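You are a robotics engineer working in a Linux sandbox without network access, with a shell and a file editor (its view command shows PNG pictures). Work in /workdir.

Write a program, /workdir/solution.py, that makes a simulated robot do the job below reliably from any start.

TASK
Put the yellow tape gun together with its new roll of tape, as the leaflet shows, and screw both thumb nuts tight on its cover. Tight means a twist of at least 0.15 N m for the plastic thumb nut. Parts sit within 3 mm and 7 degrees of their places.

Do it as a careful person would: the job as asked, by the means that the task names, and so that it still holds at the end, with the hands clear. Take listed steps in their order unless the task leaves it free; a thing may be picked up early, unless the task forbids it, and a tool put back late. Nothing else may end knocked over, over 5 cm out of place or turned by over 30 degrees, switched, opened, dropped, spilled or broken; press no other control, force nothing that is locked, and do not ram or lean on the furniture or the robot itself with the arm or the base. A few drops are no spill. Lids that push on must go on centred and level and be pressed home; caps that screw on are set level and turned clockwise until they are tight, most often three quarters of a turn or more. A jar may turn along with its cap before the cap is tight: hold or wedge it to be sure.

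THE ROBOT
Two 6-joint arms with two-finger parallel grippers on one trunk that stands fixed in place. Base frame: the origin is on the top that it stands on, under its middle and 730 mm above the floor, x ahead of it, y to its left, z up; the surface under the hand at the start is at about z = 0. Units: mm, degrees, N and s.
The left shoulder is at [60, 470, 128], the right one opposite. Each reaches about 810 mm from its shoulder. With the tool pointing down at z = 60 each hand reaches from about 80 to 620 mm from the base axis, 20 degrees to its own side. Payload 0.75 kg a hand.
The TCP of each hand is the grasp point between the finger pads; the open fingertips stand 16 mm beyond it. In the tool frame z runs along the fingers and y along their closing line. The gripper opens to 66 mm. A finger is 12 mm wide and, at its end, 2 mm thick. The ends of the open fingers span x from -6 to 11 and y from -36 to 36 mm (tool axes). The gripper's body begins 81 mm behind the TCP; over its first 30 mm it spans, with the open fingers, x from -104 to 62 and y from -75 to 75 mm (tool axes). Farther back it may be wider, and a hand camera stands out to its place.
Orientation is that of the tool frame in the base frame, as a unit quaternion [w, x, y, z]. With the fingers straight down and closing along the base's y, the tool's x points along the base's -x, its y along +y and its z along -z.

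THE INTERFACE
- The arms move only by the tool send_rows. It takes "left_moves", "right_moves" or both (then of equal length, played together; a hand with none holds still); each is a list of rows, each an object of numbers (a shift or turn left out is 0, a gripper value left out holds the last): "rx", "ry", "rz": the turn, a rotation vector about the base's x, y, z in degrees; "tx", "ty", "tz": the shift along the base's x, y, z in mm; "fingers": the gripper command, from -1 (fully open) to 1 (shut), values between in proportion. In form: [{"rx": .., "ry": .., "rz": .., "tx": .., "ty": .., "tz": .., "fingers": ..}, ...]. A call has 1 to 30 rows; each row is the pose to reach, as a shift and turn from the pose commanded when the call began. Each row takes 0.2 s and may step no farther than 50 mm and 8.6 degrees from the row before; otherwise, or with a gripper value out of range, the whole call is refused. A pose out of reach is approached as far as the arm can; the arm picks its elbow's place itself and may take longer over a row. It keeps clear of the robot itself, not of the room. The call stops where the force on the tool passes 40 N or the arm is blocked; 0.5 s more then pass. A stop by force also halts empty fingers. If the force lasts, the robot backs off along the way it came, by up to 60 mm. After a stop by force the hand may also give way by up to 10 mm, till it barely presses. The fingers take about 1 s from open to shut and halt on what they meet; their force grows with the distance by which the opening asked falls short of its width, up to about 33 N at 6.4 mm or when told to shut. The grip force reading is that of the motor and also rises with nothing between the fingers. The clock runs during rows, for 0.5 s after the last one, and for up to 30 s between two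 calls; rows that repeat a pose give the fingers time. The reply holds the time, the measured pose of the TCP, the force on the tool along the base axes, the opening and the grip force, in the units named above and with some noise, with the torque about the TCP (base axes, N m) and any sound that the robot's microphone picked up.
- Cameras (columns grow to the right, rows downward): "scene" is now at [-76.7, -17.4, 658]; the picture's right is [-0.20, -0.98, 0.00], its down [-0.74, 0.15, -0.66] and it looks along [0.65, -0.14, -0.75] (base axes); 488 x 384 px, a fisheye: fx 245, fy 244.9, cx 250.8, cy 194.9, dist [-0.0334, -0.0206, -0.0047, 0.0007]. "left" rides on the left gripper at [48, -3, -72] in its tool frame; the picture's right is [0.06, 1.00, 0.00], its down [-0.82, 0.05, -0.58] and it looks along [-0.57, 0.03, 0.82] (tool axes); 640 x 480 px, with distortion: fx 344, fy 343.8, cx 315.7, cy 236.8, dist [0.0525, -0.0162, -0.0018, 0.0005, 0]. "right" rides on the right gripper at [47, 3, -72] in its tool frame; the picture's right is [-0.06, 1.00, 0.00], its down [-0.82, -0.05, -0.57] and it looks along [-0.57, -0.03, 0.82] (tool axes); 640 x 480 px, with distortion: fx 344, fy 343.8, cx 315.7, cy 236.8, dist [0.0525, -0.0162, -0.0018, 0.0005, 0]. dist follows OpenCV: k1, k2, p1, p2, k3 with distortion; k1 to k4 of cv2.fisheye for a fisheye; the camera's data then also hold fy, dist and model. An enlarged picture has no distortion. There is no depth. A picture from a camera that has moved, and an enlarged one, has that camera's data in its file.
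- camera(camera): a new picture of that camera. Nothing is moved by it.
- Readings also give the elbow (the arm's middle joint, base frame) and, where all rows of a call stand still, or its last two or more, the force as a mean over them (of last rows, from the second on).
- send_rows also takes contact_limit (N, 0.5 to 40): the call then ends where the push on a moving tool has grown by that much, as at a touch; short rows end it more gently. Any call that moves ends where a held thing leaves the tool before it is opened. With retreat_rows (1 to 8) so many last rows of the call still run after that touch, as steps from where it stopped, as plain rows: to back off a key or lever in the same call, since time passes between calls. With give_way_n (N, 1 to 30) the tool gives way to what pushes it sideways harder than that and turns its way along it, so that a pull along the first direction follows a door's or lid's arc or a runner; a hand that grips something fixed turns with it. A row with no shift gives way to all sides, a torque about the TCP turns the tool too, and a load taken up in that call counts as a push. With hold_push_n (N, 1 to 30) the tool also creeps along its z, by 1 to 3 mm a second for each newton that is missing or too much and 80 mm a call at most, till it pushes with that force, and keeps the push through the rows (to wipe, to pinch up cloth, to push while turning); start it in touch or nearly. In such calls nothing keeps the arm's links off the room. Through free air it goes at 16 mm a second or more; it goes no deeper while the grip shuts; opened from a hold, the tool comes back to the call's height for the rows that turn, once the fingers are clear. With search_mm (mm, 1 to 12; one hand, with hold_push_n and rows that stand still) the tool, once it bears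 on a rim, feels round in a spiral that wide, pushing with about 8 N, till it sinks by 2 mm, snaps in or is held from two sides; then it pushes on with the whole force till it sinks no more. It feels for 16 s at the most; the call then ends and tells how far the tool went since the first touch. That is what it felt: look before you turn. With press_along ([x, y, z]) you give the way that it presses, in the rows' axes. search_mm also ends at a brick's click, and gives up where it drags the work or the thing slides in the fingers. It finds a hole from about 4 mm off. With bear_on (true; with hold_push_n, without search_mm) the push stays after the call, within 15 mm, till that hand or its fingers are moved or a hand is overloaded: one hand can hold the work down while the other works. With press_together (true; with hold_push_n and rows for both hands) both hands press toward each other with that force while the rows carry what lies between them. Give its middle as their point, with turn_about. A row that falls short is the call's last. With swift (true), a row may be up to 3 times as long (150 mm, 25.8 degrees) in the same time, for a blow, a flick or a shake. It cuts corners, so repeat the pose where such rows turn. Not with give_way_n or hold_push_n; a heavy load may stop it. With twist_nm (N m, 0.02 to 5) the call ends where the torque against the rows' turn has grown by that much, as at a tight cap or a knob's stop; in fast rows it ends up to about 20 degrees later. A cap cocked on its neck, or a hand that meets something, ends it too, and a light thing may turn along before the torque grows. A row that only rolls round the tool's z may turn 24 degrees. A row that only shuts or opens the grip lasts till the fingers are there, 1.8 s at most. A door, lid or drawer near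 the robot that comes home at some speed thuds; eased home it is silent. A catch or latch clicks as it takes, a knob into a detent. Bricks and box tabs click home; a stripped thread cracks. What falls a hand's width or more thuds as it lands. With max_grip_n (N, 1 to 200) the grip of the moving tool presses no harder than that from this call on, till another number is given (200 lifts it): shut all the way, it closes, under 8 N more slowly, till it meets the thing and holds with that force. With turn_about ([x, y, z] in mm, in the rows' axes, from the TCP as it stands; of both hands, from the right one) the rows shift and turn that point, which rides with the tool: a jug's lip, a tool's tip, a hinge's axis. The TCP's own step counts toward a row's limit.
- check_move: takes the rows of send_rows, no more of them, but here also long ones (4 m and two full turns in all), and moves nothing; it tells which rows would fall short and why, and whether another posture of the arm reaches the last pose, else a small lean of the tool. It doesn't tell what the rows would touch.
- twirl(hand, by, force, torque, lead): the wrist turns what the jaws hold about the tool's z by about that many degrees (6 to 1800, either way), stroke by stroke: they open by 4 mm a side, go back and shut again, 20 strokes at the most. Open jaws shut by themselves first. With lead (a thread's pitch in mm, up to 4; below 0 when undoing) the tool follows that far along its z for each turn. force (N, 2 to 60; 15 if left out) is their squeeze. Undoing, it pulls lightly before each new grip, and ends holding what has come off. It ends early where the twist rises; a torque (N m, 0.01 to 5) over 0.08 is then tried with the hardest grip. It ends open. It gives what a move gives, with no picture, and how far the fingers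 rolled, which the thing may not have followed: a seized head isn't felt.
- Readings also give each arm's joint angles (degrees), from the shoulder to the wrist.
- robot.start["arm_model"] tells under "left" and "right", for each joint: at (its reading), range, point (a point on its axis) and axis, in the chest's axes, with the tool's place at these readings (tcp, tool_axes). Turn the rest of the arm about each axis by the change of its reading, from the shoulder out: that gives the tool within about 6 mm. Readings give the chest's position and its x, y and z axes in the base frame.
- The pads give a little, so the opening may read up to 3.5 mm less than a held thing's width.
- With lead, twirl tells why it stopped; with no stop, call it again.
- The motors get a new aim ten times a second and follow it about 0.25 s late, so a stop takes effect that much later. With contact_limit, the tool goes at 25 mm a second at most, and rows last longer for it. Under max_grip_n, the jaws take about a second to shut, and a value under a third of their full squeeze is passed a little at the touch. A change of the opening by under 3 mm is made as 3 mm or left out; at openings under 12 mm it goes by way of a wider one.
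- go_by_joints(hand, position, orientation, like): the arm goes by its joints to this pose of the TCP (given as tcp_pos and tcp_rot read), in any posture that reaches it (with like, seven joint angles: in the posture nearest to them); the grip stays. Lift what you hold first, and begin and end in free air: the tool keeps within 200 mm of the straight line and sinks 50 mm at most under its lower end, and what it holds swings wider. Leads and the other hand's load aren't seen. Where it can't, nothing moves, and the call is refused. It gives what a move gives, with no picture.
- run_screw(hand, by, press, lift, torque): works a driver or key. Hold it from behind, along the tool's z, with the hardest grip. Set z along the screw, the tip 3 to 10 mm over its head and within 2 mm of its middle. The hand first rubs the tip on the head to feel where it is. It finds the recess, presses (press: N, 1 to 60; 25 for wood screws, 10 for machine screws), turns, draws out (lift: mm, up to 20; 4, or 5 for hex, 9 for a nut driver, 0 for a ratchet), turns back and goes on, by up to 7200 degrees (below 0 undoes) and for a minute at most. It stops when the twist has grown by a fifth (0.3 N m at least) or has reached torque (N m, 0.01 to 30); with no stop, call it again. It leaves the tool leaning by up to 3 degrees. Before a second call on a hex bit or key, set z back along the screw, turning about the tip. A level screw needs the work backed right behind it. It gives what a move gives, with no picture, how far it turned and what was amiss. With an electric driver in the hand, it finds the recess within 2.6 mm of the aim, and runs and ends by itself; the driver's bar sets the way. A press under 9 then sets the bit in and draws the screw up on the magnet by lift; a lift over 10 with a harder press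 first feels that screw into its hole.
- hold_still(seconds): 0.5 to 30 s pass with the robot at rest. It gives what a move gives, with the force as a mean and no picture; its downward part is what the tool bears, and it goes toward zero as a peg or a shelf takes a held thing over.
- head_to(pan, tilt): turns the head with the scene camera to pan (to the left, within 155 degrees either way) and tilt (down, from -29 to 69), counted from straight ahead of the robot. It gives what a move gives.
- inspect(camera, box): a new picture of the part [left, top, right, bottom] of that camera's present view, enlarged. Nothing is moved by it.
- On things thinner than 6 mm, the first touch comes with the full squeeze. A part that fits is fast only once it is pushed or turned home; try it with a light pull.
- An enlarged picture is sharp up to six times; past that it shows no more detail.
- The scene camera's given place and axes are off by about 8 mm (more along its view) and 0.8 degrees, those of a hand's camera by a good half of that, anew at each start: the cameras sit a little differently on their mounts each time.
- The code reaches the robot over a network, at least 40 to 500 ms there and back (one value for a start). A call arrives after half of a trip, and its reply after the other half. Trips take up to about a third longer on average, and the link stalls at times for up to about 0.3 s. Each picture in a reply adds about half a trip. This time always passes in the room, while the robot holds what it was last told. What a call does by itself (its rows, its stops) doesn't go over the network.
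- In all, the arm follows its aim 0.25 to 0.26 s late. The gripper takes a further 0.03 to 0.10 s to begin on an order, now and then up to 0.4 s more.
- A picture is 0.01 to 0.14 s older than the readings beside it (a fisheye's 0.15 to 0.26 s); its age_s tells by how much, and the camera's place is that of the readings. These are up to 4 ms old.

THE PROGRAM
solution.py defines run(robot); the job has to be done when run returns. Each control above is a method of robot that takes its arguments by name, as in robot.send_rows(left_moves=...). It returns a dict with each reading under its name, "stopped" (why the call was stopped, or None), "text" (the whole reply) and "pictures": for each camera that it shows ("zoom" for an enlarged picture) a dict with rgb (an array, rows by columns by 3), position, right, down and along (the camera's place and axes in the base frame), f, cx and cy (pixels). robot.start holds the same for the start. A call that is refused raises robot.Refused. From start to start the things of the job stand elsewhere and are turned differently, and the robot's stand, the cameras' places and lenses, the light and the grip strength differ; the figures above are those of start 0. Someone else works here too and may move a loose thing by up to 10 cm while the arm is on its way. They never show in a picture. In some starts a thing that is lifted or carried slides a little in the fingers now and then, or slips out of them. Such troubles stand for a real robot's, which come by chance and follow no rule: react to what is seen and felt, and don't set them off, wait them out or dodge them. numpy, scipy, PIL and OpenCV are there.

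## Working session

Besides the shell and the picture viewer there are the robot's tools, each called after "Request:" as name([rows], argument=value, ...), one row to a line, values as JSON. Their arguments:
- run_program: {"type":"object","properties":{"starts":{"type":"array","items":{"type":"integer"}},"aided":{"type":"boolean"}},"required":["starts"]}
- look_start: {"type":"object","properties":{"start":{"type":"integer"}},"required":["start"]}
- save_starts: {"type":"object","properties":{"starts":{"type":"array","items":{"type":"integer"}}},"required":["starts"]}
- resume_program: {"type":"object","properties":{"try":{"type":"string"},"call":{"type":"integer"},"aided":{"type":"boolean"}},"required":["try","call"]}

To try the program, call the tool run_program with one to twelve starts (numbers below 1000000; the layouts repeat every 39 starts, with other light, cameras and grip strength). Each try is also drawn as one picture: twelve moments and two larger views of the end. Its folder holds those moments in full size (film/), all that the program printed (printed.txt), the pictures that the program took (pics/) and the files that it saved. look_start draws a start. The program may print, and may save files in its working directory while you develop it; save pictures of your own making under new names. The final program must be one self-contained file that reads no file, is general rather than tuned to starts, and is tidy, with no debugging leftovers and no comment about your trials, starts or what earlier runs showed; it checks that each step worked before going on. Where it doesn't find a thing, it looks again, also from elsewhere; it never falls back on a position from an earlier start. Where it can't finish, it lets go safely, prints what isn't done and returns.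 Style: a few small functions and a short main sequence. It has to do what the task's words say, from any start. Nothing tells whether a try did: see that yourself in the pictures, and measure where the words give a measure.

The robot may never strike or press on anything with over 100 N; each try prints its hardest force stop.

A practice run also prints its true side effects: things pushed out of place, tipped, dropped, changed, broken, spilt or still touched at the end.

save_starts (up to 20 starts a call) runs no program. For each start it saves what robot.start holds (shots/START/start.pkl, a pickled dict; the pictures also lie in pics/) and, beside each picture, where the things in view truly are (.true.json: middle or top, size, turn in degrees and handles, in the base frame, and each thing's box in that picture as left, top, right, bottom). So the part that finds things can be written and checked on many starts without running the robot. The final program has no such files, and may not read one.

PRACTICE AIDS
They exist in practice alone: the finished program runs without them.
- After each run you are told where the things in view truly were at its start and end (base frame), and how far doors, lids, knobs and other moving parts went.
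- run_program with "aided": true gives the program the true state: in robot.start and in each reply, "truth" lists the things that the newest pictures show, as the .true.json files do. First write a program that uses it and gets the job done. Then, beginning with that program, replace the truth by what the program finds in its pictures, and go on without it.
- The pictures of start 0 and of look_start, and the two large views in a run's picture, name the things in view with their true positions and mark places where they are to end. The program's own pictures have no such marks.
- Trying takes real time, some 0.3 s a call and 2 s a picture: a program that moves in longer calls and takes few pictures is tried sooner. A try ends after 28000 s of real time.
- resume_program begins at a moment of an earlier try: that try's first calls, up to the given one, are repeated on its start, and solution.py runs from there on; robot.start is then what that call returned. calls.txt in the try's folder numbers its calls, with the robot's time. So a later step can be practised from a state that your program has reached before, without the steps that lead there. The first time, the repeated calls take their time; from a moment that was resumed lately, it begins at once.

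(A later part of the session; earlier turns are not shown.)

View /workdir/dev/v.png

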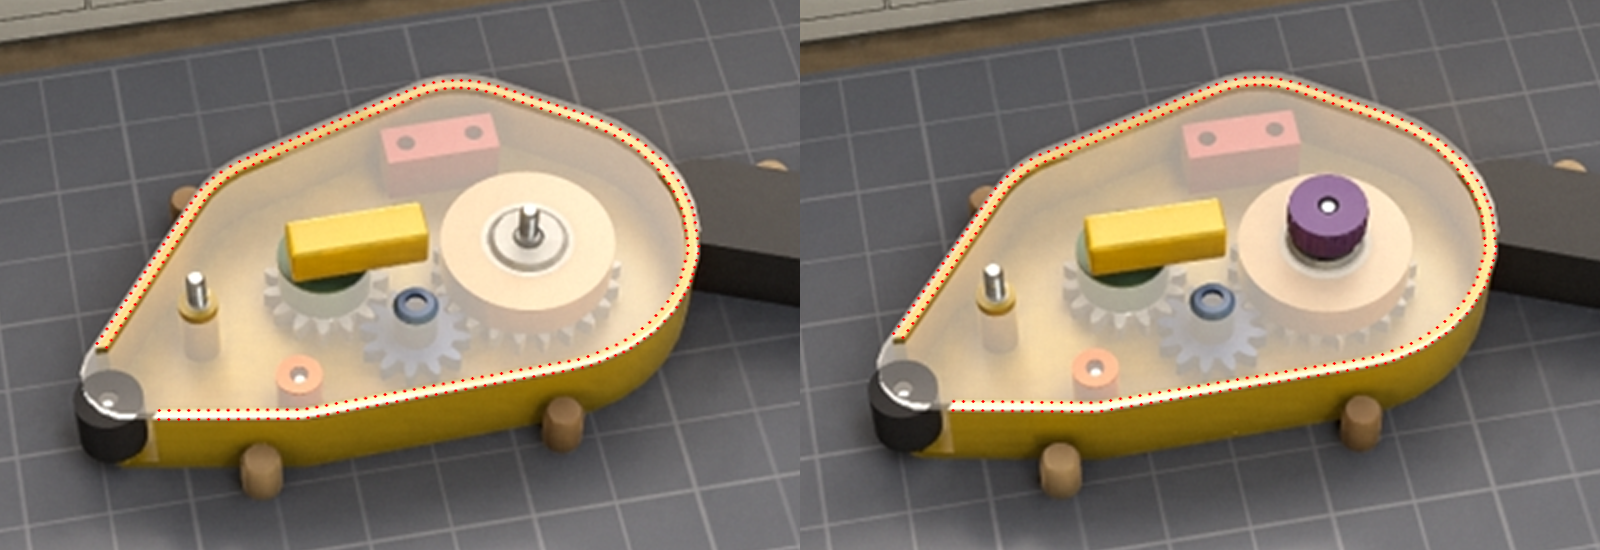

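```bash
cd /workdir; wc -l src/*.py; cat src/10_base.py src/20_seeing.py src/30_board.py
```

```text
  143 src/10_base.py
  173 src/20_seeing.py
   82 src/30_board.py
  185 src/35_parts.py
  295 src/40_robot.py
  182 src/50_bench.py
  135 src/60_handling.py
  137 src/70_job.py
 1332 total
"""Put the tape gun together as its leaflet shows.

The board's printed grid calibrates all three cameras and both arms. Every part is found by
fitting its edges in enlarged pictures, measured again in the fingers, and steered onto its pin.
Poses are 4x4 matrices in the board's frame, whose origin is on the table under the board's
middle; lengths are in mm and angles in degrees.
"""
from contextlib import suppress
from dataclasses import dataclass
from itertools import product

import cv2
import numpy as np
from scipy.ndimage import gaussian_filter1d, median_filter
from scipy.optimize import least_squares
from scipy.spatial.transform import Rotation

APPROACH = 45.0   # how far off the hand stops for a look at a part
CARRY = 105.0     # how high the tool travels
SLACK = 12.0      # how much wider than a part the fingers come
GRIP = 18.0       # N
TIGHT = 0.29      # N m as the wrist reads it, which leaves room for its friction
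STROKE = 270.0    # how far the wrist turns a nut with one grip
THREAD = 1.0      # the studs' pitch
SURE = 0.55       # the share of a part's edges that a hand's camera must find
HOPELESS = 200.0  # the cost of a plan that cannot work


class Trouble(Exception):
    """A step did not work; it may be worth another try."""


class Missed(Trouble):
    """A part was not found at the place where it was sought."""


class Stuck(Exception):
    """The job cannot be finished."""


# ---------------------------------------------------------------- geometry

X, Y, Z = np.eye(3)
DOWN = np.diag([-1.0, 1.0, -1.0, 1.0])


def shift(by):
    """The pose that shifts by a vector; like its fellows it also takes stacks."""
    by = np.asarray(by, float)
    pose = np.zeros(by.shape[:-1] + (4, 4)) + np.eye(4)
    pose[..., :3, 3] = by
    return pose


def turn(axis, angle=1.0):
    """The pose that turns about the origin by the rotation vector axis * angle."""
    vector = np.asarray(angle, float)[..., None] * axis
    pose = shift(0 * vector)
    matrix = Rotation.from_rotvec(vector.reshape(-1, 3), degrees=True).as_matrix()
    pose[..., :3, :3] = matrix.reshape(vector.shape + (3,))
    return pose


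def nudge(pose, step):
    """The pose shifted by step[:3] and turned on the spot by step[3:]."""
    moved = turn(step[..., 3:]) @ pose
    moved[..., :3, 3] = pose[..., :3, 3] + step[..., :3]
    return moved


def gap(start, goal):
    """The step that nudges start into goal."""
    rotation = Rotation.from_matrix(goal[..., :3, :3] @ np.swapaxes(start[..., :3, :3], -1, -2))
    return np.concatenate([goal[..., :3, 3] - start[..., :3, 3], rotation.as_rotvec(degrees=True)], -1)


def rotate(pose, vectors):
    return vectors @ np.swapaxes(pose[..., :3, :3], -1, -2)


def apply(pose, points):
    offset = pose[..., :3, 3]
    return rotate(pose, points) + (offset if np.ndim(points) == 1 else offset[..., None, :])


def inverse(pose):
    return np.linalg.inv(pose)


def length(vectors):
    return np.linalg.norm(vectors, axis=-1)


def unit(vectors):
    return vectors / (length(vectors)[..., None] + 1e-9)


def dot(a, b):
    return np.einsum("...i,...i->...", a, b)


def angle_between(a, b):
    return np.degrees(np.arccos(np.clip(dot(a, b), -1, 1)))


def heading(vector):
    return np.degrees(np.arctan2(vector[..., 1], vector[..., 0]))


def twist(pose):
    """How far a pose turns about z."""
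    return heading(pose[:2, 0] + pose[1::-1, 1] * [1, -1])


def levelled(pose):
    """The share of a pose that slides on the table."""
    return shift(pose[:3, 3] * [1, 1, 0]) @ turn(Z, twist(pose))


def wrap(value, period=360.0):
    return (value + period / 2) % period - period / 2


def at_height(points, z):
    return np.c_[points, np.full(len(points), float(z))]


def ring(radius, z, middle=(0, 0)):
    angles = np.linspace(0, 2 * np.pi, round(13 + 3 * radius))
    radius /= np.cos(angles[1] / 2)
    return at_height(radius * np.c_[np.cos(angles), np.sin(angles)] + middle, z)


def along(corners, spacing):
    """Points spread along a chain of corners, and the chain's direction at each."""
    points, directions = [], []
    for a, b in zip(corners[:-1], corners[1:]):
        count = max(1, round(length(b - a) / spacing))
        points += [a + (b - a) * (i + 0.5) / count for i in range(count)]
        directions += [unit(b - a)] * count
    return np.array(points), np.array(directions)


# ---------------------------------------------------------------- seeing

class Picture:
    """An undistorted picture and the pose of the camera that took it."""

    def __init__(self, shot, pose):
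        self.rgb, self.pose = np.asarray(shot["rgb"], np.float32), pose
        self.focal, self.middle = shot["f"], np.array([shot["cx"], shot["cy"]])
        self.clear = np.pad(np.ones(np.subtract(self.rgb.shape[:2], 6), np.uint8), 3)

    @property
    def eye(self):
        return self.pose[:3, 3]

    def pixels(self, points):
        seen = (points - self.eye) @ self.pose[:3, :3]
        return seen[..., :2] / np.maximum(seen[..., 2:], 1) * self.focal + self.middle

    def rays(self, pixels):
        return unit((pixels - self.middle) / self.focal @ self.pose[:3, :2].T + self.pose[:3, 2])

    def sample(self, points, image=None):
        """The picture's colours, or the values of an image of its size, at points in space."""
        image = self.rgb if image is None else image
        pixels = self.pixels(points).astype(np.float32).reshape(-1, 2)
        rows = np.resize(pixels, (len(pixels) // 1024 + 1, 1024, 2))
        values = cv2.remap(image, rows, None, cv2.INTER_LINEAR, borderMode=cv2.BORDER_REPLICATE)
        return values.reshape((-1,) + image.shape[2:])[:len(pixels)].reshape(points.shape[:-1] + image.shape[2:])

    def shows(self, points):
        return self.sample(points, self.clear) > 0

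    def hide(self, corners):
        """Leave out what a convex thing covers."""
        hull = cv2.convexHull(self.pixels(corners).clip(-9999, 9999).astype(np.int32))
        cv2.fillConvexPoly(self.clear, hull, 0)
        cv2.polylines(self.clear, [hull], True, 0, 7)


class Camera:
    """A camera whose pose is known."""

    def __init__(self, robot, name):
        self.robot, self.name, self.lens = robot, name, robot.start["pictures"][name]

    def raw_pixels(self, points):
        seen = apply(inverse(self.camera_pose), points)
        flat = seen[:, :2] / np.maximum(seen[:, 2:], 1)
        if self.lens["model"] == "fisheye":
            angle = np.arctan(length(flat))
            flat = unit(flat) * (angle * np.polyval([*self.lens["dist"][::-1], 1], angle ** 2))[:, None]
        return flat * self.lens["f"] + [self.lens["cx"], self.lens["cy"]]

    def look(self, centre=None, radius=0):
        """An enlarged picture of a ball in space, or else of the whole view."""
        size = np.array(self.lens["rgb"].shape[1::-1], float)
        low, high = np.zeros(2), size
        if centre is not None:
            pixels = self.raw_pixels(centre + radius * unit(np.array(list(product((-1, 0, 1), repeat=3)))))
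            low = pixels.min(0).clip(0, size - 30)
            high = pixels.max(0).clip(low + 30, size)
        reply = self.robot.inspect(camera=self.name, box=[*low.tolist(), *high.tolist()])
        return Picture(reply["pictures"]["zoom"], self.camera_pose)


def given_pose(shot):
    """A camera's pose in the base frame, as the robot believes it."""
    pose = shift(shot["position"])
    pose[:3, :3] = Rotation.from_matrix(np.c_[shot["right"], shot["down"], shot["along"]]).as_matrix()
    return pose


class Outline:
    """Edges at which the colour changes, given as chains of corners."""
    width, smear = 0.0, (-2, 0, 2)

    def __init__(self, chains, spacing):
        self.points, self.tangents = map(np.concatenate, zip(*(along(chain, spacing) for chain in chains)))

    def edges(self, eye):
        """The edges' points that an eye sees, and the edges' direction at each."""
        return self.points, self.tangents

    def strength(self, profiles, spacing):
        """How plain an edge is at each place of the colour profiles."""
        return 5 * length(gaussian_filter1d(profiles, 2, axis=1, order=1)) / (length(profiles.mean(1))[:, None] + 40)


class Lines(Outline):
    """Bright lines of some width at the most."""
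    smear = (-6, -3, 0, 3, 6)

    def __init__(self, chains, spacing, width):
        super().__init__(chains, spacing)
        self.width = width

    def strength(self, profiles, spacing):
        light = gaussian_filter1d(np.log(profiles.mean(2) + 12), max(1.2, 0.22 * self.width / spacing), axis=1)
        before, after = (np.roll(light, side * max(4, round(self.width / spacing)), 1) for side in (1, -1))
        strength = light - (before + after) / 2
        return strength * (abs(before - after) < 1.2 * strength)


def trace(shape, pose, picture, reach):
    """Seek a shape's edges near where they should be.

    Gives the shape's points that were found, the plane of sight in which each was found, and
    the number of points that were sought.
    """
    points, tangents = shape.edges(apply(inverse(pose), picture.eye))
    shown = picture.shows(apply(pose, points))
    if not shown.any():
        return np.zeros((0, 3)), np.zeros((0, 4)), 0
    points, places, tangents = points[shown], apply(pose, points[shown]), rotate(pose, tangents[shown])
    across = unit(np.cross(tangents, places - picture.eye))
    spacing = 0.5 * np.median((places - picture.eye) @ picture.pose[:3, 2]) / picture.focal
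    count, margin = max(3, round(reach / spacing)), max(6, round(1.4 * shape.width / spacing))
    offsets = np.arange(-count - margin, count + margin + 1) * spacing
    strips = places[:, None] + offsets[:, None] * across[:, None]
    profiles = np.mean([picture.sample(strips + k * spacing * tangents[:, None]) for k in shape.smear], 0)
    strength = shape.strength(profiles, spacing)[:, margin - 1:1 - margin]
    before, here, after = strength[:, :-2], strength[:, 1:-1], strength[:, 2:]
    offsets = offsets[margin:-margin]
    peaks = here * (here > before) * (here >= after)
    best = np.arange(len(points)), (peaks / (1 + 2 * (offsets / offsets[0]) ** 2)).argmax(1)
    bend = np.minimum(before[best] - 2 * here[best] + after[best], -1e-9)
    found = places + (offsets[best[1]] + spacing * (before[best] - after[best]) / (2 * bend))[:, None] * across
    normals = unit(np.cross(tangents, found - picture.eye))
    plain = peaks[best] > 0.035
    return points[plain], np.c_[normals, -normals @ picture.eye][plain], len(points)


@dataclass
class Match:
    pose: np.ndarray
    share: float          # of the edge points sought, those found in their place
    count: int            # their number
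    firmness: np.ndarray  # inverse covariance of the pose


def fit(shape, pose, pictures, doubt, reaches):
    """Move a shape onto its edges in the pictures; doubt is how far off its pose may be at first."""
    prior, belief = pose, np.diag(np.asarray(doubt, float) ** -2)
    for reach in reaches:
        points, planes, sought = zip(*(trace(shape, pose, picture, reach) for picture in pictures))
        points, planes = np.concatenate(points), np.concatenate(planes)
        for scale in np.geomspace(reach, reach / 4, 6):
            places = apply(pose, points)
            miss = dot(planes[:, :3], places) + planes[:, 3]
            slope = np.c_[planes[:, :3], np.radians(np.cross(places - pose[:3, 3], planes[:, :3]))]
            weighted = slope.T / (scale + miss ** 2 / scale) ** 2
            firmness = weighted @ slope + belief
            pose = nudge(pose, -np.linalg.solve(firmness, weighted @ miss + belief @ gap(prior, pose)))
    count = int((abs(miss) < scale).sum())
    return Match(pose, count / max(sum(sought), 12), count, firmness)


def best_of(matches):
    return max(matches, key=lambda match: match.share)


def tint(rgb):
    """Colours as red against green, blue against green, and lightness, all as logarithms."""
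    red, green, blue = np.moveaxis(np.log(rgb + 8), -1, 0)
    return np.stack([red - green, blue - green, (red + green + blue) / 3], -1)


def ground(centre, radius, spacing):
    """A level square of points."""
    steps = np.arange(-(radius // spacing), radius // spacing + 1) * spacing
    return centre + steps[:, None, None] * X + steps[None, :, None] * Y


# ---------------------------------------------------------------- the board and the gun's body

BOARD_HALF, BOARD_TOP = np.array([155.0, 390.0]), 11.0
GRID_X = np.arange(-150, 151, 25) + [0.12, -0.07, 0.11, -0.11, 0.07, -0.17, 0.01, 0.15, -0.08, -0.32, 0.2, -0.02, 0.14]
GRID_Y = np.arange(-375, 376, 25) + [
    0.12, 0.09, -0.27, 0.12, -0.07, 0.11, 0.05, 0.08, -0.28, 0.12, -0.01, 0.1, -0.03, 0.09, -0.22, 0.12,
    0.05, 0.09, -0.17, 0.07, -0.21, 0.04, 0.0, 0.37, -0.41, -0.09, 0.11, 0.21, -0.12, 0.19, -0.6]
RIM_TOP, WALL = 37.0, 3.26
RIM = np.array([
    [-10.78, 108.54], [-18.93, 65.37], [-16.78, -20.9], [-13.22, -34.11], [-8.13, -43.64], [-1.59, -51.63],
    [7.01, -58.63], [19.21, -64.68], [34.25, -66.87], [45.37, -65.78], [55.05, -62.81], [64.03, -57.99],
    [71.95, -51.49], [78.41, -43.6], [96.32, -17.37], [99.19, -11.49], [100.62, -6.29], [101.17, -0.34],
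    [100.39, 6.27], [80.46, 69.12], [76.95, 75.71], [70.98, 82.49], [18.58, 122.09]])
BODY_MIDDLE = np.array([38.0, 25.0, 25.0])
REEL_STUD, NOSE_STUD, IDLER_PIN, WINDING_PIN = (35.18, -14.67), (29.19, 89.34), (16.98, 24.48), (40.4, 47.98)
GUIDE_PIN, NOSE_PIN, GUARD_PINS = (-0.8, 63.34), (1.19, 121.34), ((82.15, -7.66), (82.15, 14.33))


def inset(chain, by):
    """A level chain of corners moved to its left."""
    forward = unit(np.diff(chain, axis=0))
    return chain + by * np.cross(Z, unit(np.r_[forward, forward[-1:]] + np.r_[forward[:1], forward]))


GRID = Lines([at_height([[x, GRID_Y[0]], [x, GRID_Y[-1]]], BOARD_TOP) for x in GRID_X]
             + [at_height([[GRID_X[0], y], [GRID_X[-1], y]], BOARD_TOP) for y in GRID_Y], 12.5, width=1.5)
BODY = Outline([at_height(RIM, RIM_TOP), inset(at_height(RIM, RIM_TOP), WALL)], 3.0)


def spot_body(picture, radius, headings):
    """The board's rough pose, from the yellow patch that the body makes."""
    points = ground(BODY_MIDDLE, radius, 3.0)
    colour = tint(picture.sample(points))
    yellow = (-colour[..., 1] - 2 * abs(colour[..., 0] - 0.15)).clip(0, 0.7) * picture.shows(points)
    finds = []
    for angle in headings:
        outline = rotate(turn(Z, angle), at_height([*RIM, [8, 133], [-9, 131]], 0) - BODY_MIDDLE)[:, 1::-1] / 3.0 + 42
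        stamp = cv2.fillPoly(np.zeros((85, 85), np.float32), [outline.round().astype(np.int32)], 1.0)
        _, score, _, (column, row) = cv2.minMaxLoc(cv2.matchTemplate(yellow, stamp, cv2.TM_CCOEFF))
        finds.append((score, shift(points[row + 42, column + 42]) @ turn(Z, angle) @ shift(-BODY_MIDDLE)))
    return max(finds, key=lambda find: find[0])[1]


def square_up(picture):
    """Turn a picture's pose till the straight lines in it run along the grid."""
    grey = cv2.equalizeHist(picture.rgb.mean(2).astype(np.uint8))
    ends = cv2.createLineSegmentDetector().detect(grey)[0].reshape(-1, 2, 2)
    ends = ends[length(ends[:, 0] - ends[:, 1]) > 15]
    normals = unit(np.cross(picture.rays(ends[:, 0]), picture.rays(ends[:, 1])))
    turns = np.array(list(product(range(-9, 10), range(-9, 10), range(-15, 16))))
    miss = abs(turn(turns)[:, :2, :3] @ normals.T).min(1)
    score = np.exp(-(miss / 0.015) ** 2) @ length(ends[:, 0] - ends[:, 1]).clip(0, 50)
    picture.pose = nudge(picture.pose, np.r_[0, 0, 0, turns[score.argmax()]])


def anchor(pictures, reaches):
    """Correct the common pose of some pictures by the grid. The match is that of the camera."""
    match = fit(GRID, np.eye(4), pictures, [30, 30, 30, 3, 3, 3], reaches)
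    for picture in pictures:
        picture.pose = inverse(match.pose) @ picture.pose
    lever = np.eye(6)
    lever[:3, 3:] = np.radians(np.cross(np.eye(3), pictures[0].eye))
    return Match(pictures[0].pose, match.share, match.count, lever.T @ match.firmness @ lever)


def find_body(picture, guess, reaches=(3, 1.5, 1)):
    return fit(BODY, guess, [picture], [2, 2, 0.3, 0.05, 0.05, 0.5], reaches)


def register(picture):
    """Correct a picture's rough pose by the grid, whose squares the gun's body tells apart."""
    square_up(picture)
    rough, matches = inverse(spot_body(picture, 270, [0])) @ picture.pose, []
    for x, y in product((-6.25, 6.25), repeat=2):
        picture.pose = shift([x, y, 0]) @ rough
        matches.append(anchor([picture], (10, 5, 2)))
    picture.pose = best_of(matches).pose
    body = best_of(find_body(picture, shift([x, y, 0]), (2.5,)) for x, y in product(range(-50, 51, 25), repeat=2))
    picture.pose = shift(-25 * (body.pose[:3, 3] / 25).round()) @ picture.pose
    return body.share > 0.6
```

```bash
cd /workdir; cat src/35_parts.py src/40_robot.py
```

```text
# ---------------------------------------------------------------- the parts

@dataclass
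class Block:
    """An upright cylinder, given by its radius, or box, given by its two half widths."""
    half: tuple
    low: float
    high: float
    middle: tuple = (0.0, 0.0)

    @property
    def round(self):
        return len(self.half) == 1

    def distance(self, points):
        flat = points[..., :2] - self.middle
        beside = length(flat) - self.half[0] if self.round else (abs(flat) - self.half).max(-1)
        return np.maximum(beside, np.maximum(self.low - points[..., 2], points[..., 2] - self.high))

    def chains(self):
        if self.round:
            return [ring(self.half[0], z, self.middle) for z in (self.low, self.high)]
        corners = np.array([[1, 1], [-1, 1], [-1, -1], [1, -1], [1, 1]]) * self.half + self.middle
        rims = at_height(corners, self.low), at_height(corners, self.high)
        return [*rims, *np.stack(rims, 1)[:4]]


class Part(Outline):
    """A part, in a frame at the middle of its underside.

    grip is the block that the fingers take; seat is the part's place in the gun's body; entry is how
    high over the seat it meets its pin; period is the turn that leaves it alike, None if any does.
    """

    def __init__(self, name, colour, grip, chains, seat, entry, period=None, blocks=()):
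        super().__init__(grip.chains() + chains, 1.5)
        self.name, self.colour, self.grip, self.blocks = name, np.array(colour), grip, [grip, *blocks]
        self.seat, self.entry, self.period = shift(seat), entry, period
        self.bulk = np.concatenate([along(chain, 5)[0] for block in self.blocks for chain in block.chains()])
        self.middle = self.bulk[:, 2].max() / 2 * Z
        self.radius = length(self.bulk - self.middle).max()

    def distance(self, points):
        return np.min([block.distance(points) for block in self.blocks], 0)

    def edges(self, eye):
        points, tangents, radius = self.points, self.tangents, self.grip.half[0]
        if self.grip.round and length(eye[:2]) > radius:
            aside = np.degrees(np.arccos(radius / length(eye[:2])))
            flank = radius * X + np.arange(self.grip.low + 1, self.grip.high, 1.5)[:, None] * Z
            flanks = rotate(turn(Z, heading(eye) + np.array([aside, -aside])), flank).reshape(-1, 3)
            points, tangents = np.r_[points, flanks], np.r_[tangents, 0 * flanks + Z]
        sight = points + np.geomspace(1.5, 40, 9)[:, None, None] * unit(eye - points)
        seen = self.distance(sight).min(0) > -0.1
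        return points[seen], tangents[seen]

    def spins(self):
        """Enough turns about its axis to tell how the part lies."""
        return np.linspace(0, self.period, max(3, round(self.period / 10)), endpoint=False) if self.period else [0]

    def refine(self, pose, picture):
        return fit(self, pose, [picture], [3, 3, 3, 5, 5, 5], (1.6, 1.2, 1.0, 1.0))


class Gear(Part):
    """A toothed disc with a tall hub. One tooth points along x."""

    def __init__(self, name, colour, teeth, hub, bore, seat, entry):
        pitch = 1.25 * teeth
        flank = np.array([[pitch - 3.25, -1.95, 6], [pitch, -1.68, 6], [pitch + 2.3, -0.65, 6]])
        outline = rotate(turn(Z, np.arange(teeth) * 360 / teeth), np.r_[flank, flank[::-1] * [1, -1, 1]]).reshape(-1, 3)
        super().__init__(name, colour, Block((hub,), 6, 19), [outline, ring(hub - 1.4, 21), ring(bore, 21)],
                         seat, entry, 360 / teeth, [Block((pitch + 2.3,), 0, 6), Block((hub - 1.4,), 0, 21)])


class Haze(Outline):
    """The outline of a clear plate, which lies to the left of its chains and lightens what is behind it."""
    smear = Lines.smear

    def __init__(self, chains, thickness):
        super().__init__(chains, 2.0)
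        self.thickness = thickness

    def edges(self, eye):
        averted = dot(np.cross(Z, self.tangents), eye - self.points) > 0
        return self.points + self.thickness * averted[:, None] * Z, self.tangents

    def strength(self, profiles, spacing):
        return 7 * gaussian_filter1d(np.log(profiles.min(2) + 25), 2, axis=1, order=1)


class Cover(Part):
    """The clear plate. It is found by its handle and measured by its rim and holes."""

    def __init__(self, name, colour, seat, entry):
        nose = [[12.4, 126], [8.2, 127.8], [0.7, 127.8], [-4.1, 124.8], [-8.3, 118.8]]
        chains = [at_height([*RIM[1:-1], *nose, RIM[1]], 0), *(ring(3.45, 0, stud)[::-1] for stud in (REEL_STUD, NOSE_STUD))]
        self.rim = Haze([chain - [*seat[:2], 0] for chain in chains], 3.0)
        super().__init__(name, colour, Block((7, 21), 3, 16), [], seat, entry, 180, [Block((60, 97.5), 0, 3, (6, -9))])
        self.bulk = self.rim.points[::5]
        self.radius = length(self.bulk).max()

    def refine(self, pose, picture):
        pose = fit(self, pose, [picture], [3, 3, 1, 0.3, 0.3, 5], (1.6, 1.2)).pose
        return best_of(fit(self.rim, pose @ turn(Z, angle), [picture], [1, 1, 1, 1, 1, 2], (5, 3, 1.6, 1.6))
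                       for angle in (0, 180))


def tube(name, colour, radius, bore, height, seat, entry):
    return Part(name, colour, Block((radius,), 0, height), Block((bore,), 0, height).chains(), seat, entry)


WHITE, PURPLE = (0.0, -0.1, 0.45), (0.4, 0.5, 0.0)
LARGE_GEAR = Gear("large gear", WHITE, 22, 12.0, 4.8, (*REEL_STUD, 15), 34)
IDLER = Gear("idler gear", (-0.5, 0.4, -0.3), 12, 7.0, 3.3, (*IDLER_PIN, 15), 16)
SMALL_GEAR = Gear("small gear", WHITE, 14, 8.5, 3.3, (*WINDING_PIN, 15), 16)
SPOOL = tube("take-up spool", (-0.55, -0.5, -0.9), 14.45, 8.85, 14.3, (*WINDING_PIN, 21), 15)
TAPE = tube("tape roll", (0.25, -0.5, 0.1), 27.0, 12.5, 12.5, (*REEL_STUD, 21), 15)
NOSE_ROLLER = tube("nose roller", (0.0, -0.05, -0.8), 10.55, 2.82, 19.0, (*NOSE_PIN, 15), 16)
GUIDE_ROLLER = tube("guide roller", (0.6, -0.65, -0.4), 7.0, 2.82, 19.0, (*GUIDE_PIN, 15), 16)
GUARD = Part("reel guard", (0.85, 0.0, 0.0), Block((7, 18), 0, 18),
             [ring(2.95, z, (0, y)) for z in (0, 18) for y in (-11, 11)], (*np.mean(GUARD_PINS, 0), 14), 11, 180)
COVER = Cover("cover", (0.15, -0.75, 0.3), (35.2, 39.4, RIM_TOP), 12)
NUTS = [tube("thumb nut", PURPLE, 12.0, 3.3, 10.0, (*stud, RIM_TOP + 3), 9) for stud in (REEL_STUD, NOSE_STUD)]
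PARTS = [LARGE_GEAR, IDLER, SMALL_GEAR, SPOOL, TAPE, NOSE_ROLLER, GUIDE_ROLLER, GUARD, COVER, *NUTS]
BOARD = Block(tuple(BOARD_HALF), 0, BOARD_TOP)


def edge_field(picture, cell):
    """For each cell of so many pixels, the way that an edge runs there, as a complex number at twice its angle."""
    light = np.log(cv2.resize(picture.rgb, None, fx=1 / cell, fy=1 / cell, interpolation=cv2.INTER_AREA) + 15)
    field = ((cv2.Sobel(light, -1, 0, 1) - 1j * cv2.Sobel(light, -1, 1, 0)) ** 2).sum(2)
    field *= cv2.resize(picture.clear, field.shape[::-1], interpolation=cv2.INTER_NEAREST) / (abs(field) + 0.2)
    return cv2.GaussianBlur(field.real, (0, 0), 0.7) + 1j * cv2.GaussianBlur(field.imag, (0, 0), 0.7)


def locate(part, picture, guesses, reach):
    """Slide each guessed pose across the picture, and refine those whose edges agree best."""
    depth = (apply(guesses[0], part.middle) - picture.eye) @ picture.pose[:3, 2]
    cell = max(1.0, 0.6 * picture.focal / depth)
    count = round(reach * picture.focal / depth / cell)
    field = np.pad(edge_field(picture, cell), 2 * count + 1)
    slides = np.array([slide for slide in product(range(-count, count + 1), repeat=2) if np.hypot(*slide) <= count])
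    strides, finds = [1, field.shape[1]], []
    for guess in guesses:
        points, tangents = part.edges(apply(inverse(guess), picture.eye))
        pixels, ahead = (picture.pixels(apply(guess, points + step * tangents)) for step in (0, 0.1))
        cells = ((pixels + 0.5) // cell + 2 * count + 1).clip(count, np.array(field.shape[::-1]) - count - 1)
        values = field.ravel()[(cells.astype(int) @ strides)[:, None] + slides @ strides]
        scores = (((unit(ahead - pixels) @ [1, -1j]) ** 2).astype(np.complex64) @ values).real / len(points)
        slide = picture.pose[:3, :2] @ slides[scores.argmax()] * cell / picture.focal
        finds.append((scores.max(), shift(slide * ((apply(guess, part.middle) - picture.eye) @ picture.pose[:3, 2])) @ guess))
    finds.sort(key=lambda find: -find[0])
    return best_of(part.refine(pose, picture) for _, pose in finds[:4])


def height_over_ground(points):
    return np.minimum(points[..., 2], BOARD.distance(points))


def set_down(part, pose, way=-Z):
    """The pose moved along a way till the part rests on the board or the table."""
    poses = shift(np.arange(-50, 90, 0.5)[:, None] * way) @ pose
    return poses[(height_over_ground(apply(poses, part.bulk)).min(1) < 0.25).argmax()]


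def attitudes(part, place, eye, fallen):
    """The poses in which a part may lie at a place: upright, leaning on the board's edge, or toppled.

    One that has fallen may lean any way, and lie higher or lower along the line of sight.
    """
    beyond = abs(place[:2]) - BOARD_HALF
    away = heading(np.sign(place) * np.eye(3)[beyond.argmax()])
    leans = [(0, 0)]
    if fallen and part is not COVER:
        leans += product((12, 25, 40), range(0, 360, 45))
    elif abs(beyond.max()) < part.radius + 10 and part is not COVER:
        leans += product((10, 17, 24, 32, 40), away + np.array([-30, 0, 30] if beyond.min() > -40 else [0]))
    poses = [turn(rotate(turn(Z, way), Y), tilt) @ turn(Z, spin) for (tilt, way), spin in product(leans, part.spins())]
    if part in (NOSE_ROLLER, GUIDE_ROLLER, GUARD) or fallen and not part.period:
        poses += [turn(Z, away + way) @ turn(Y, 90) for way in range(-90, 90, 10)]
    places = place + np.outer([-12, 2, 16, 30] if fallen else [0], (eye - place) / (eye - place)[2])
    return (shift(places[:, None]) @ np.array(poses) @ shift(-part.middle)).reshape(-1, 4, 4)


# ---------------------------------------------------------------- the robot

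class Head(Camera):
    """The scene camera. It finds the board, and so tells where the robot's base stands."""

    def __init__(self, robot):
        super().__init__(robot, "scene")
        for pan, tilt in ((-10, 60), (-25, 50), (10, 50)):
            robot.head_to(pan=pan, tilt=tilt)
            robot.hold_still(seconds=0.5)
            given = given_pose(robot.camera(camera="scene")["pictures"]["scene"])
            self.camera_pose = shift(-350 * X) @ given
            self.camera_pose = inverse(spot_body(self.look(BODY_MIDDLE, 380), 450, range(0, 360, 3))) @ self.camera_pose
            if self.find_board():
                self.base = inverse(levelled(given @ inverse(self.camera_pose)))
                return
        raise Trouble("the gun's body on its board is not in sight")

    def find_board(self):
        picture = self.look(BODY_MIDDLE, 150)
        anchor([picture], (3, 1.5))
        if find_body(picture, np.eye(4), (2.5,)).share < 0.6 and not register(picture):
            return False
        self.camera_pose = picture.pose
        self.camera_pose = anchor([picture, self.look(250 * Y, 170), self.look(-250 * Y, 170)], (6, 3, 1.5)).pose
        return True

    def follow_board(self):
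        """Take note if the board has been pushed."""
        before = self.camera_pose
        self.find_board()
        moved = levelled(self.camera_pose @ inverse(before))
        if length(apply(moved, GRID.points) - GRID.points).max() > 0.8:
            self.base = moved @ self.base


AXES = (Z, Y, Y, Z, Y, Z)
UPPER_ARM, FOREARM, HAND = np.array([60.0, 0, 300]), 300.0, 199.7
LINKS = np.array([0 * Z, UPPER_ARM, FOREARM * Z, 0 * Z, 0 * Z, HAND * Z])
LOADS, SOFTNESS = np.array([[0, 0.203, 0.149, 0, 0, 0.04], [0, 1, 0.48, 3, 1.5, 0]])
JOINT_LOW, JOINT_HIGH = np.array([[-110, -45, 24, -70, 15, -150], [110, 64, 165, 70, 120, 150]])
PARKED = np.array([0.0, -15, 100, 0, 95, 0])
FINGER_HULLS = (np.array([[-1.5, 0, 16], [8.6, 0, 16], [8.6, 1.6, 16], [-30, 8, -64], [20, 27, -40], [26, 5, -30]]),
                np.array([[21, 7, -40], [21, 90, -40], [-30, 8, -64], [-30, 90, -64]]))
PINCH = np.array([3.5, 0, 10.5])  # the middle of the pads' ends
WIDE_OPEN = 66.0


def forward(joints, links=LINKS):
    """The tool's pose as seen from the shoulder."""
    pose = np.eye(4)
    for axis, link, angle in zip(AXES, links, np.moveaxis(joints, -1, 0)):
        pose = pose @ turn(axis, angle) @ shift(link)
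    return pose


def backward(pose):
    """The joint angles, elbow up, that give a tool pose as seen from the shoulder."""
    wrist = pose[..., :3, 3] - HAND * pose[..., :3, 2]
    span, upper, crank = length(wrist), length(UPPER_ARM), angle_between(unit(UPPER_ARM), Z)
    at_shoulder, at_wrist = (np.degrees(np.arccos(np.clip((a * a + span ** 2 - b * b) / (2 * a * span), -1, 1)))
                             for a, b in ((upper, FOREARM), (FOREARM, upper)))
    waist, lift, elbow = heading(wrist), angle_between(unit(wrist), Z) - at_shoulder - crank, at_shoulder + at_wrist + crank
    rest = turn(Y, -lift - elbow) @ turn(Z, -waist) @ pose
    return np.stack([waist, lift, elbow, heading(rest[..., :3, 2]), angle_between(rest[..., :3, 2], Z),
                     heading(rest[..., 2, :2] * [-1, 1])], -1)


def friction(joints):
    """For each joint, by how much the command must lead to bear the arm's weight, and to overcome its friction."""
    energy = forward(joints[..., None, :] + np.eye(7, 6), LOADS[:, None] * LINKS)[..., 2, 3]
    sag = SOFTNESS * (energy[..., :6] - energy[..., 6:])
    return sag, np.array([0.2, 0.5, 0.53, 0.23, 0.3, 0.27]) + abs(sag) * [0, 0.45, 0, 0, 0, 0]


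class Arm(Camera):
    """An arm with its camera. Pictures of the grid teach it where its readings truly put it."""

    # How far off the stand, the camera's mount, the joints' zeros and the joints' scales may be.
    DOUBT = np.array([[25, 25, 10, 1, 1, 2], [4, 4, 4, 0.4, 0.4, 0.4], [1, 1, 1, 3, 3, 3], [0.002] * 6])

    def __init__(self, robot, name):
        super().__init__(robot, name)
        self.side = 1 if name == "left" else -1
        self.shoulder, self.base = shift([60, 470 * self.side, 128]), np.eye(4)
        self.errors, self.sightings = np.zeros((4, 6)), []
        self.read(robot.start)
        self.mount = inverse(self.shoulder @ forward(self.joints)) @ given_pose(self.lens)
        self.park()

    def read(self, reply):
        pose = shift(reply[self.name + "_tcp_pos"])
        pose[:3, :3] = Rotation.from_quat(np.roll(reply[self.name + "_tcp_rot"], -1)).as_matrix()
        self.joints, self.opening = backward(inverse(self.shoulder) @ pose), reply[self.name + "_opening"]
        self.holding = reply[self.name + "_grip_force"] > 5 and self.opening > 2
        self.torque = reply[self.name + "_torque"][2]
        return reply

    def tool_at(self, joints, errors=None):
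        stand, _, zeros, scales = self.errors if errors is None else errors
        return self.base @ nudge(self.shoulder, stand) @ forward(joints * (1 + scales) + zeros)

    def joints_for(self, pose):
        stand, _, zeros, scales = self.errors
        return (backward(inverse(self.base @ nudge(self.shoulder, stand)) @ pose) - zeros) / (1 + scales)

    @property
    def pose(self):
        return self.tool_at(self.joints)

    @property
    def camera_pose(self):
        return self.pose @ nudge(self.mount, self.errors[1])

    def strain(self, poses):
        """The cost of reaching tool poses; it rises toward the joints' limits and as the elbow straightens."""
        joints = self.joints_for(poses)
        leeway = np.minimum(joints - JOINT_LOW, JOINT_HIGH - joints).min(-1)
        return 0.3 * (10 - leeway).clip(0) + ((58 - joints[..., 2]).clip(0) / 10) ** 2 + HOPELESS * (leeway < 0)

    def look(self, centre=None, radius=0):
        picture = super().look(centre, radius)
        for hull, side in product(FINGER_HULLS, (1, -1)):
            picture.hide(apply(self.pose, (hull + self.opening / 2 * Y) * [1, side, 1]))
        return picture

    def learn(self, picture, reaches=(4, 1.5, 0.8)):
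        """Refine the arm's errors by a picture of the grid, if it shows enough of that."""
        match = anchor([picture], reaches)
        if match.count < 25:
            return False
        spread = np.linalg.inv(match.firmness) + np.diag([0.1, 0.1, 0.1, 0.04, 0.04, 0.04]) ** 2
        self.sightings.append((self.joints, inverse(self.base) @ match.pose, np.linalg.inv(np.linalg.cholesky(spread))))
        joints, poses, weights = map(np.array, zip(*self.sightings))

        def misses(scaled):
            errors = scaled.reshape(4, 6) * self.DOUBT
            miss = gap(self.tool_at(joints, errors) @ nudge(self.mount, errors[1]), self.base @ poses)
            return np.r_[(weights @ miss[..., None]).ravel(), scaled]

        loss = "cauchy" if len(self.sightings) > 8 else "linear"
        result = least_squares(misses, (self.errors / self.DOUBT).ravel(), loss=loss, f_scale=3, max_nfev=12)
        self.errors = result.x.reshape(4, 6) * self.DOUBT
        return True

    def order(self, control, **arguments):
        try:
            return self.read(control(**arguments))
        except self.robot.Refused as refusal:
            raise Trouble(f"the {self.name} arm refused a move: {refusal}") from refusal

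    def jump(self, joints):
        """Go through free air by an absolute command, which the relative rows then count from."""
        pose = self.shoulder @ forward(joints + friction(joints)[0])
        self.order(self.robot.go_by_joints, hand=self.name, position=pose[:3, 3].tolist(),
                   orientation=np.roll(Rotation.from_matrix(pose[:3, :3]).as_quat(), 1).tolist(),
                   like=np.insert(joints * [-self.side if axis is Z else 1 for axis in AXES], 2, 0).tolist())
        self.commanded = pose

    def park(self):
        self.jump(PARKED)

    def rest(self):
        """Shed the errors that the relative rows have piled up in the command."""
        with suppress(Trouble):
            self.jump(self.joints)

    def rows(self, path):
        steps = gap(self.commanded, self.shoulder @ forward(path))
        wrapped = np.cumsum(length(np.diff(steps[:, 3:], axis=0, prepend=0)) > 180) % 2
        steps[:, 3:] -= 360 * wrapped[:, None] * unit(steps[:, 3:])
        return {self.name + "_moves": [dict(zip(("tx", "ty", "tz", "rx", "ry", "rz"), row)) for row in steps.tolist()]}

    def reaches(self, poses):
        """Whether the arm can visit some poses without meeting the robot's body."""
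        joints = self.joints_for(poses)
        path = np.r_[np.linspace(self.joints, joints[0], 8), joints]
        return "fall short" not in self.robot.check_move(**self.rows(path + friction(path)[0]))["text"]

    def send(self, path):
        """Command a series of joint angles."""
        for piece in np.array_split(np.array(path), (len(path) + 29) // 30):
            reply = self.order(self.robot.send_rows, **self.rows(piece))
            halted = reply["stopped"] or "out of reach" in reply["text"]
            self.commanded = self.shoulder @ forward(self.joints if halted else piece[-1])
            if halted:
                raise Trouble(f"the {self.name} arm halted: {reply['stopped'] or 'out of reach'}")

    def routes(self, goal, count):
        """Joint paths that take the tool straight to a pose: spinning it either way, or as suits the wrist."""
        start, done = self.pose, np.linspace(0, 1, count + 1)
        done = done * done * (3 - 2 * done)
        places = start[:3, 3] + done[:, None] * gap(start, goal)[:3]

        def through_places(poses):
            return self.joints_for(shift(places - poses[:, :3, 3]) @ poses)

        spin = twist(goal @ inverse(start))
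        tilts = turn(gap(start, turn(Z, -spin) @ goal)[3:], done) @ start
        paths = [through_places(turn(Z, angle * done) @ tilts) for angle in (spin, spin - np.copysign(360, spin))]
        path = self.joints + done[:, None] * (self.joints_for(goal) - self.joints)
        for _ in range(6):
            path[:, :3] = (path + through_places(self.tool_at(path)))[:, :3] / 2
        return np.array([*paths, through_places(self.tool_at(path))])

    def move(self, goal, pace=40.0):
        """Move the tool at no more than pace mm a row, leading each joint by its friction."""
        routes = self.routes(goal, 20)
        beyond = abs(routes - routes.clip(JOINT_LOW - 5, JOINT_HIGH + 5)).max((1, 2))
        best = (beyond + abs(np.diff(routes, axis=1)).max((1, 2)).clip(30)).argmin()
        steps = gap(forward(routes[best, :-1]), forward(routes[best, 1:]))
        path = self.routes(goal, int(20 * max(*length(steps[:, :3]) / pace, *length(steps[:, 3:]) / 7.5)) + 2)[best]
        sag, grip = friction(path)
        commands = path + sag + grip * np.sign(np.gradient(path, axis=0)) * (np.ptp(path, axis=0) > 0.03)
        self.send([*commands, commands[-1], commands[-1], path[-1] + sag[-1]])

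    def travel(self, goal, pace=40.0):
        self.move(goal, pace)
        self.rest()

    def arrive(self, goal):
        """Move gently to a pose, and make up for what friction has left over."""
        self.move(goal, 6)
        for push in (1, 1.4, 1.8):
            off = gap(self.pose, goal)[:3]
            if abs(off[2]) > 1.6 and length(off) < 7:
                self.dip(np.eye(4), self.pose[2, 3] + push * off[2])
        if length(gap(self.pose, goal)[:3]) > 4.5:
            raise Trouble(f"something is in the way of the {self.name} hand")
        self.steer(np.eye(4), goal, 0.9)

    def slopes(self, held):
        """The step that a held thing makes for one degree of each joint."""
        return gap(self.pose @ held, self.tool_at(self.joints + 0.1 * np.eye(6)) @ held) / 0.1

    def ease(self, steps, rows, lead):
        """Turn some joints a little, while friction keeps the others still."""
        sag, grip = friction(self.joints)
        path = self.joints + sag + np.linspace(0, steps, rows + 1)
        led = path[1:] + lead * grip * np.sign(steps)
        self.send([*led, led[-1], path[-1]] if lead else path)

    def steer(self, held, goal, tolerance):
        """Coax a held thing to where a dip will take it through a goal."""
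        joints, axes = [0, 4, 5, 1], [0, 1, 5, 2]
        for attempt in range(20):
            slopes = self.slopes(held)[joints]
            wanted = np.linalg.solve(slopes[:, axes].T, gap(self.pose @ held, goal)[axes])[:3]
            misses = abs(wanted) * [length(slopes[0, :2]), length(slopes[1, :2]), 0.3]
            if length(misses) < tolerance + 0.02 * attempt:
                return
            steps = np.zeros(6)
            steps[joints[:3]] = wanted * (misses > 0.26)
            self.ease(steps, 1, 0.8)

    def dip(self, held, height):
        """Lower a held thing by the shoulder alone."""
        self.ease(np.eye(6)[1] * (height - (self.pose @ held)[2, 3]) / self.slopes(held)[1, 2], 4, 1.0)

    def roll(self, angle):
        self.ease(np.eye(6)[5] * angle, int(abs(angle) / 21) + 1, 0)

    def fingers(self, opening, **options):
        rows = [{"fingers": float(np.clip(1 - 2 * opening / WIDE_OPEN, -1, 1))}] * 2
        self.order(self.robot.send_rows, **{self.name + "_moves": rows}, **options)

    def outward(self, point):
        """The heading from the shoulder to a point."""
        return heading(point - (self.base @ self.shoulder)[:3, 3])

    def viewpoint(self, point, distance=190):
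        """The tool's pose for a wide view round a point."""
        return shift(point) @ turn(Z, self.outward(point)) @ turn(Y, -20) @ DOWN @ shift([100, 0, -distance])

    def calibrate(self, base):
        """Look at the gun's body to tell the grid's squares apart, then at the grid from all sides."""
        self.base = base
        self.fingers(WIDE_OPEN)
        for distance in (190, 230, 150):
            self.move(self.viewpoint(BODY_MIDDLE, distance))
            picture = self.look()
            if register(picture) and self.learn(picture):
                break
        else:
            raise Trouble(f"the {self.name} hand's camera does not find the gun's body")
        spots = np.array([[-75, y * self.side, 115] for y in range(-50, 310, 10)])
        spot = spots[abs(length(spots - (base @ self.shoulder)[:3, 3]) - 440).argmin()]
        for roll, tip, lean in ((0, -15, 0), (25, 0, 0), (70, 15, -15), (110, 0, 0), (20, 0, 20), (-40, 15, 0), (-100, -10, 10)):
            pose = shift(spot) @ turn(Z, self.outward(spot)) @ turn([lean, tip, 0]) @ turn(Z, roll * self.side) @ DOWN
            self.move(pose)
            picture = self.look()
            square_up(picture)
            self.learn(picture, (10, 5, 2, 0.8))
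```

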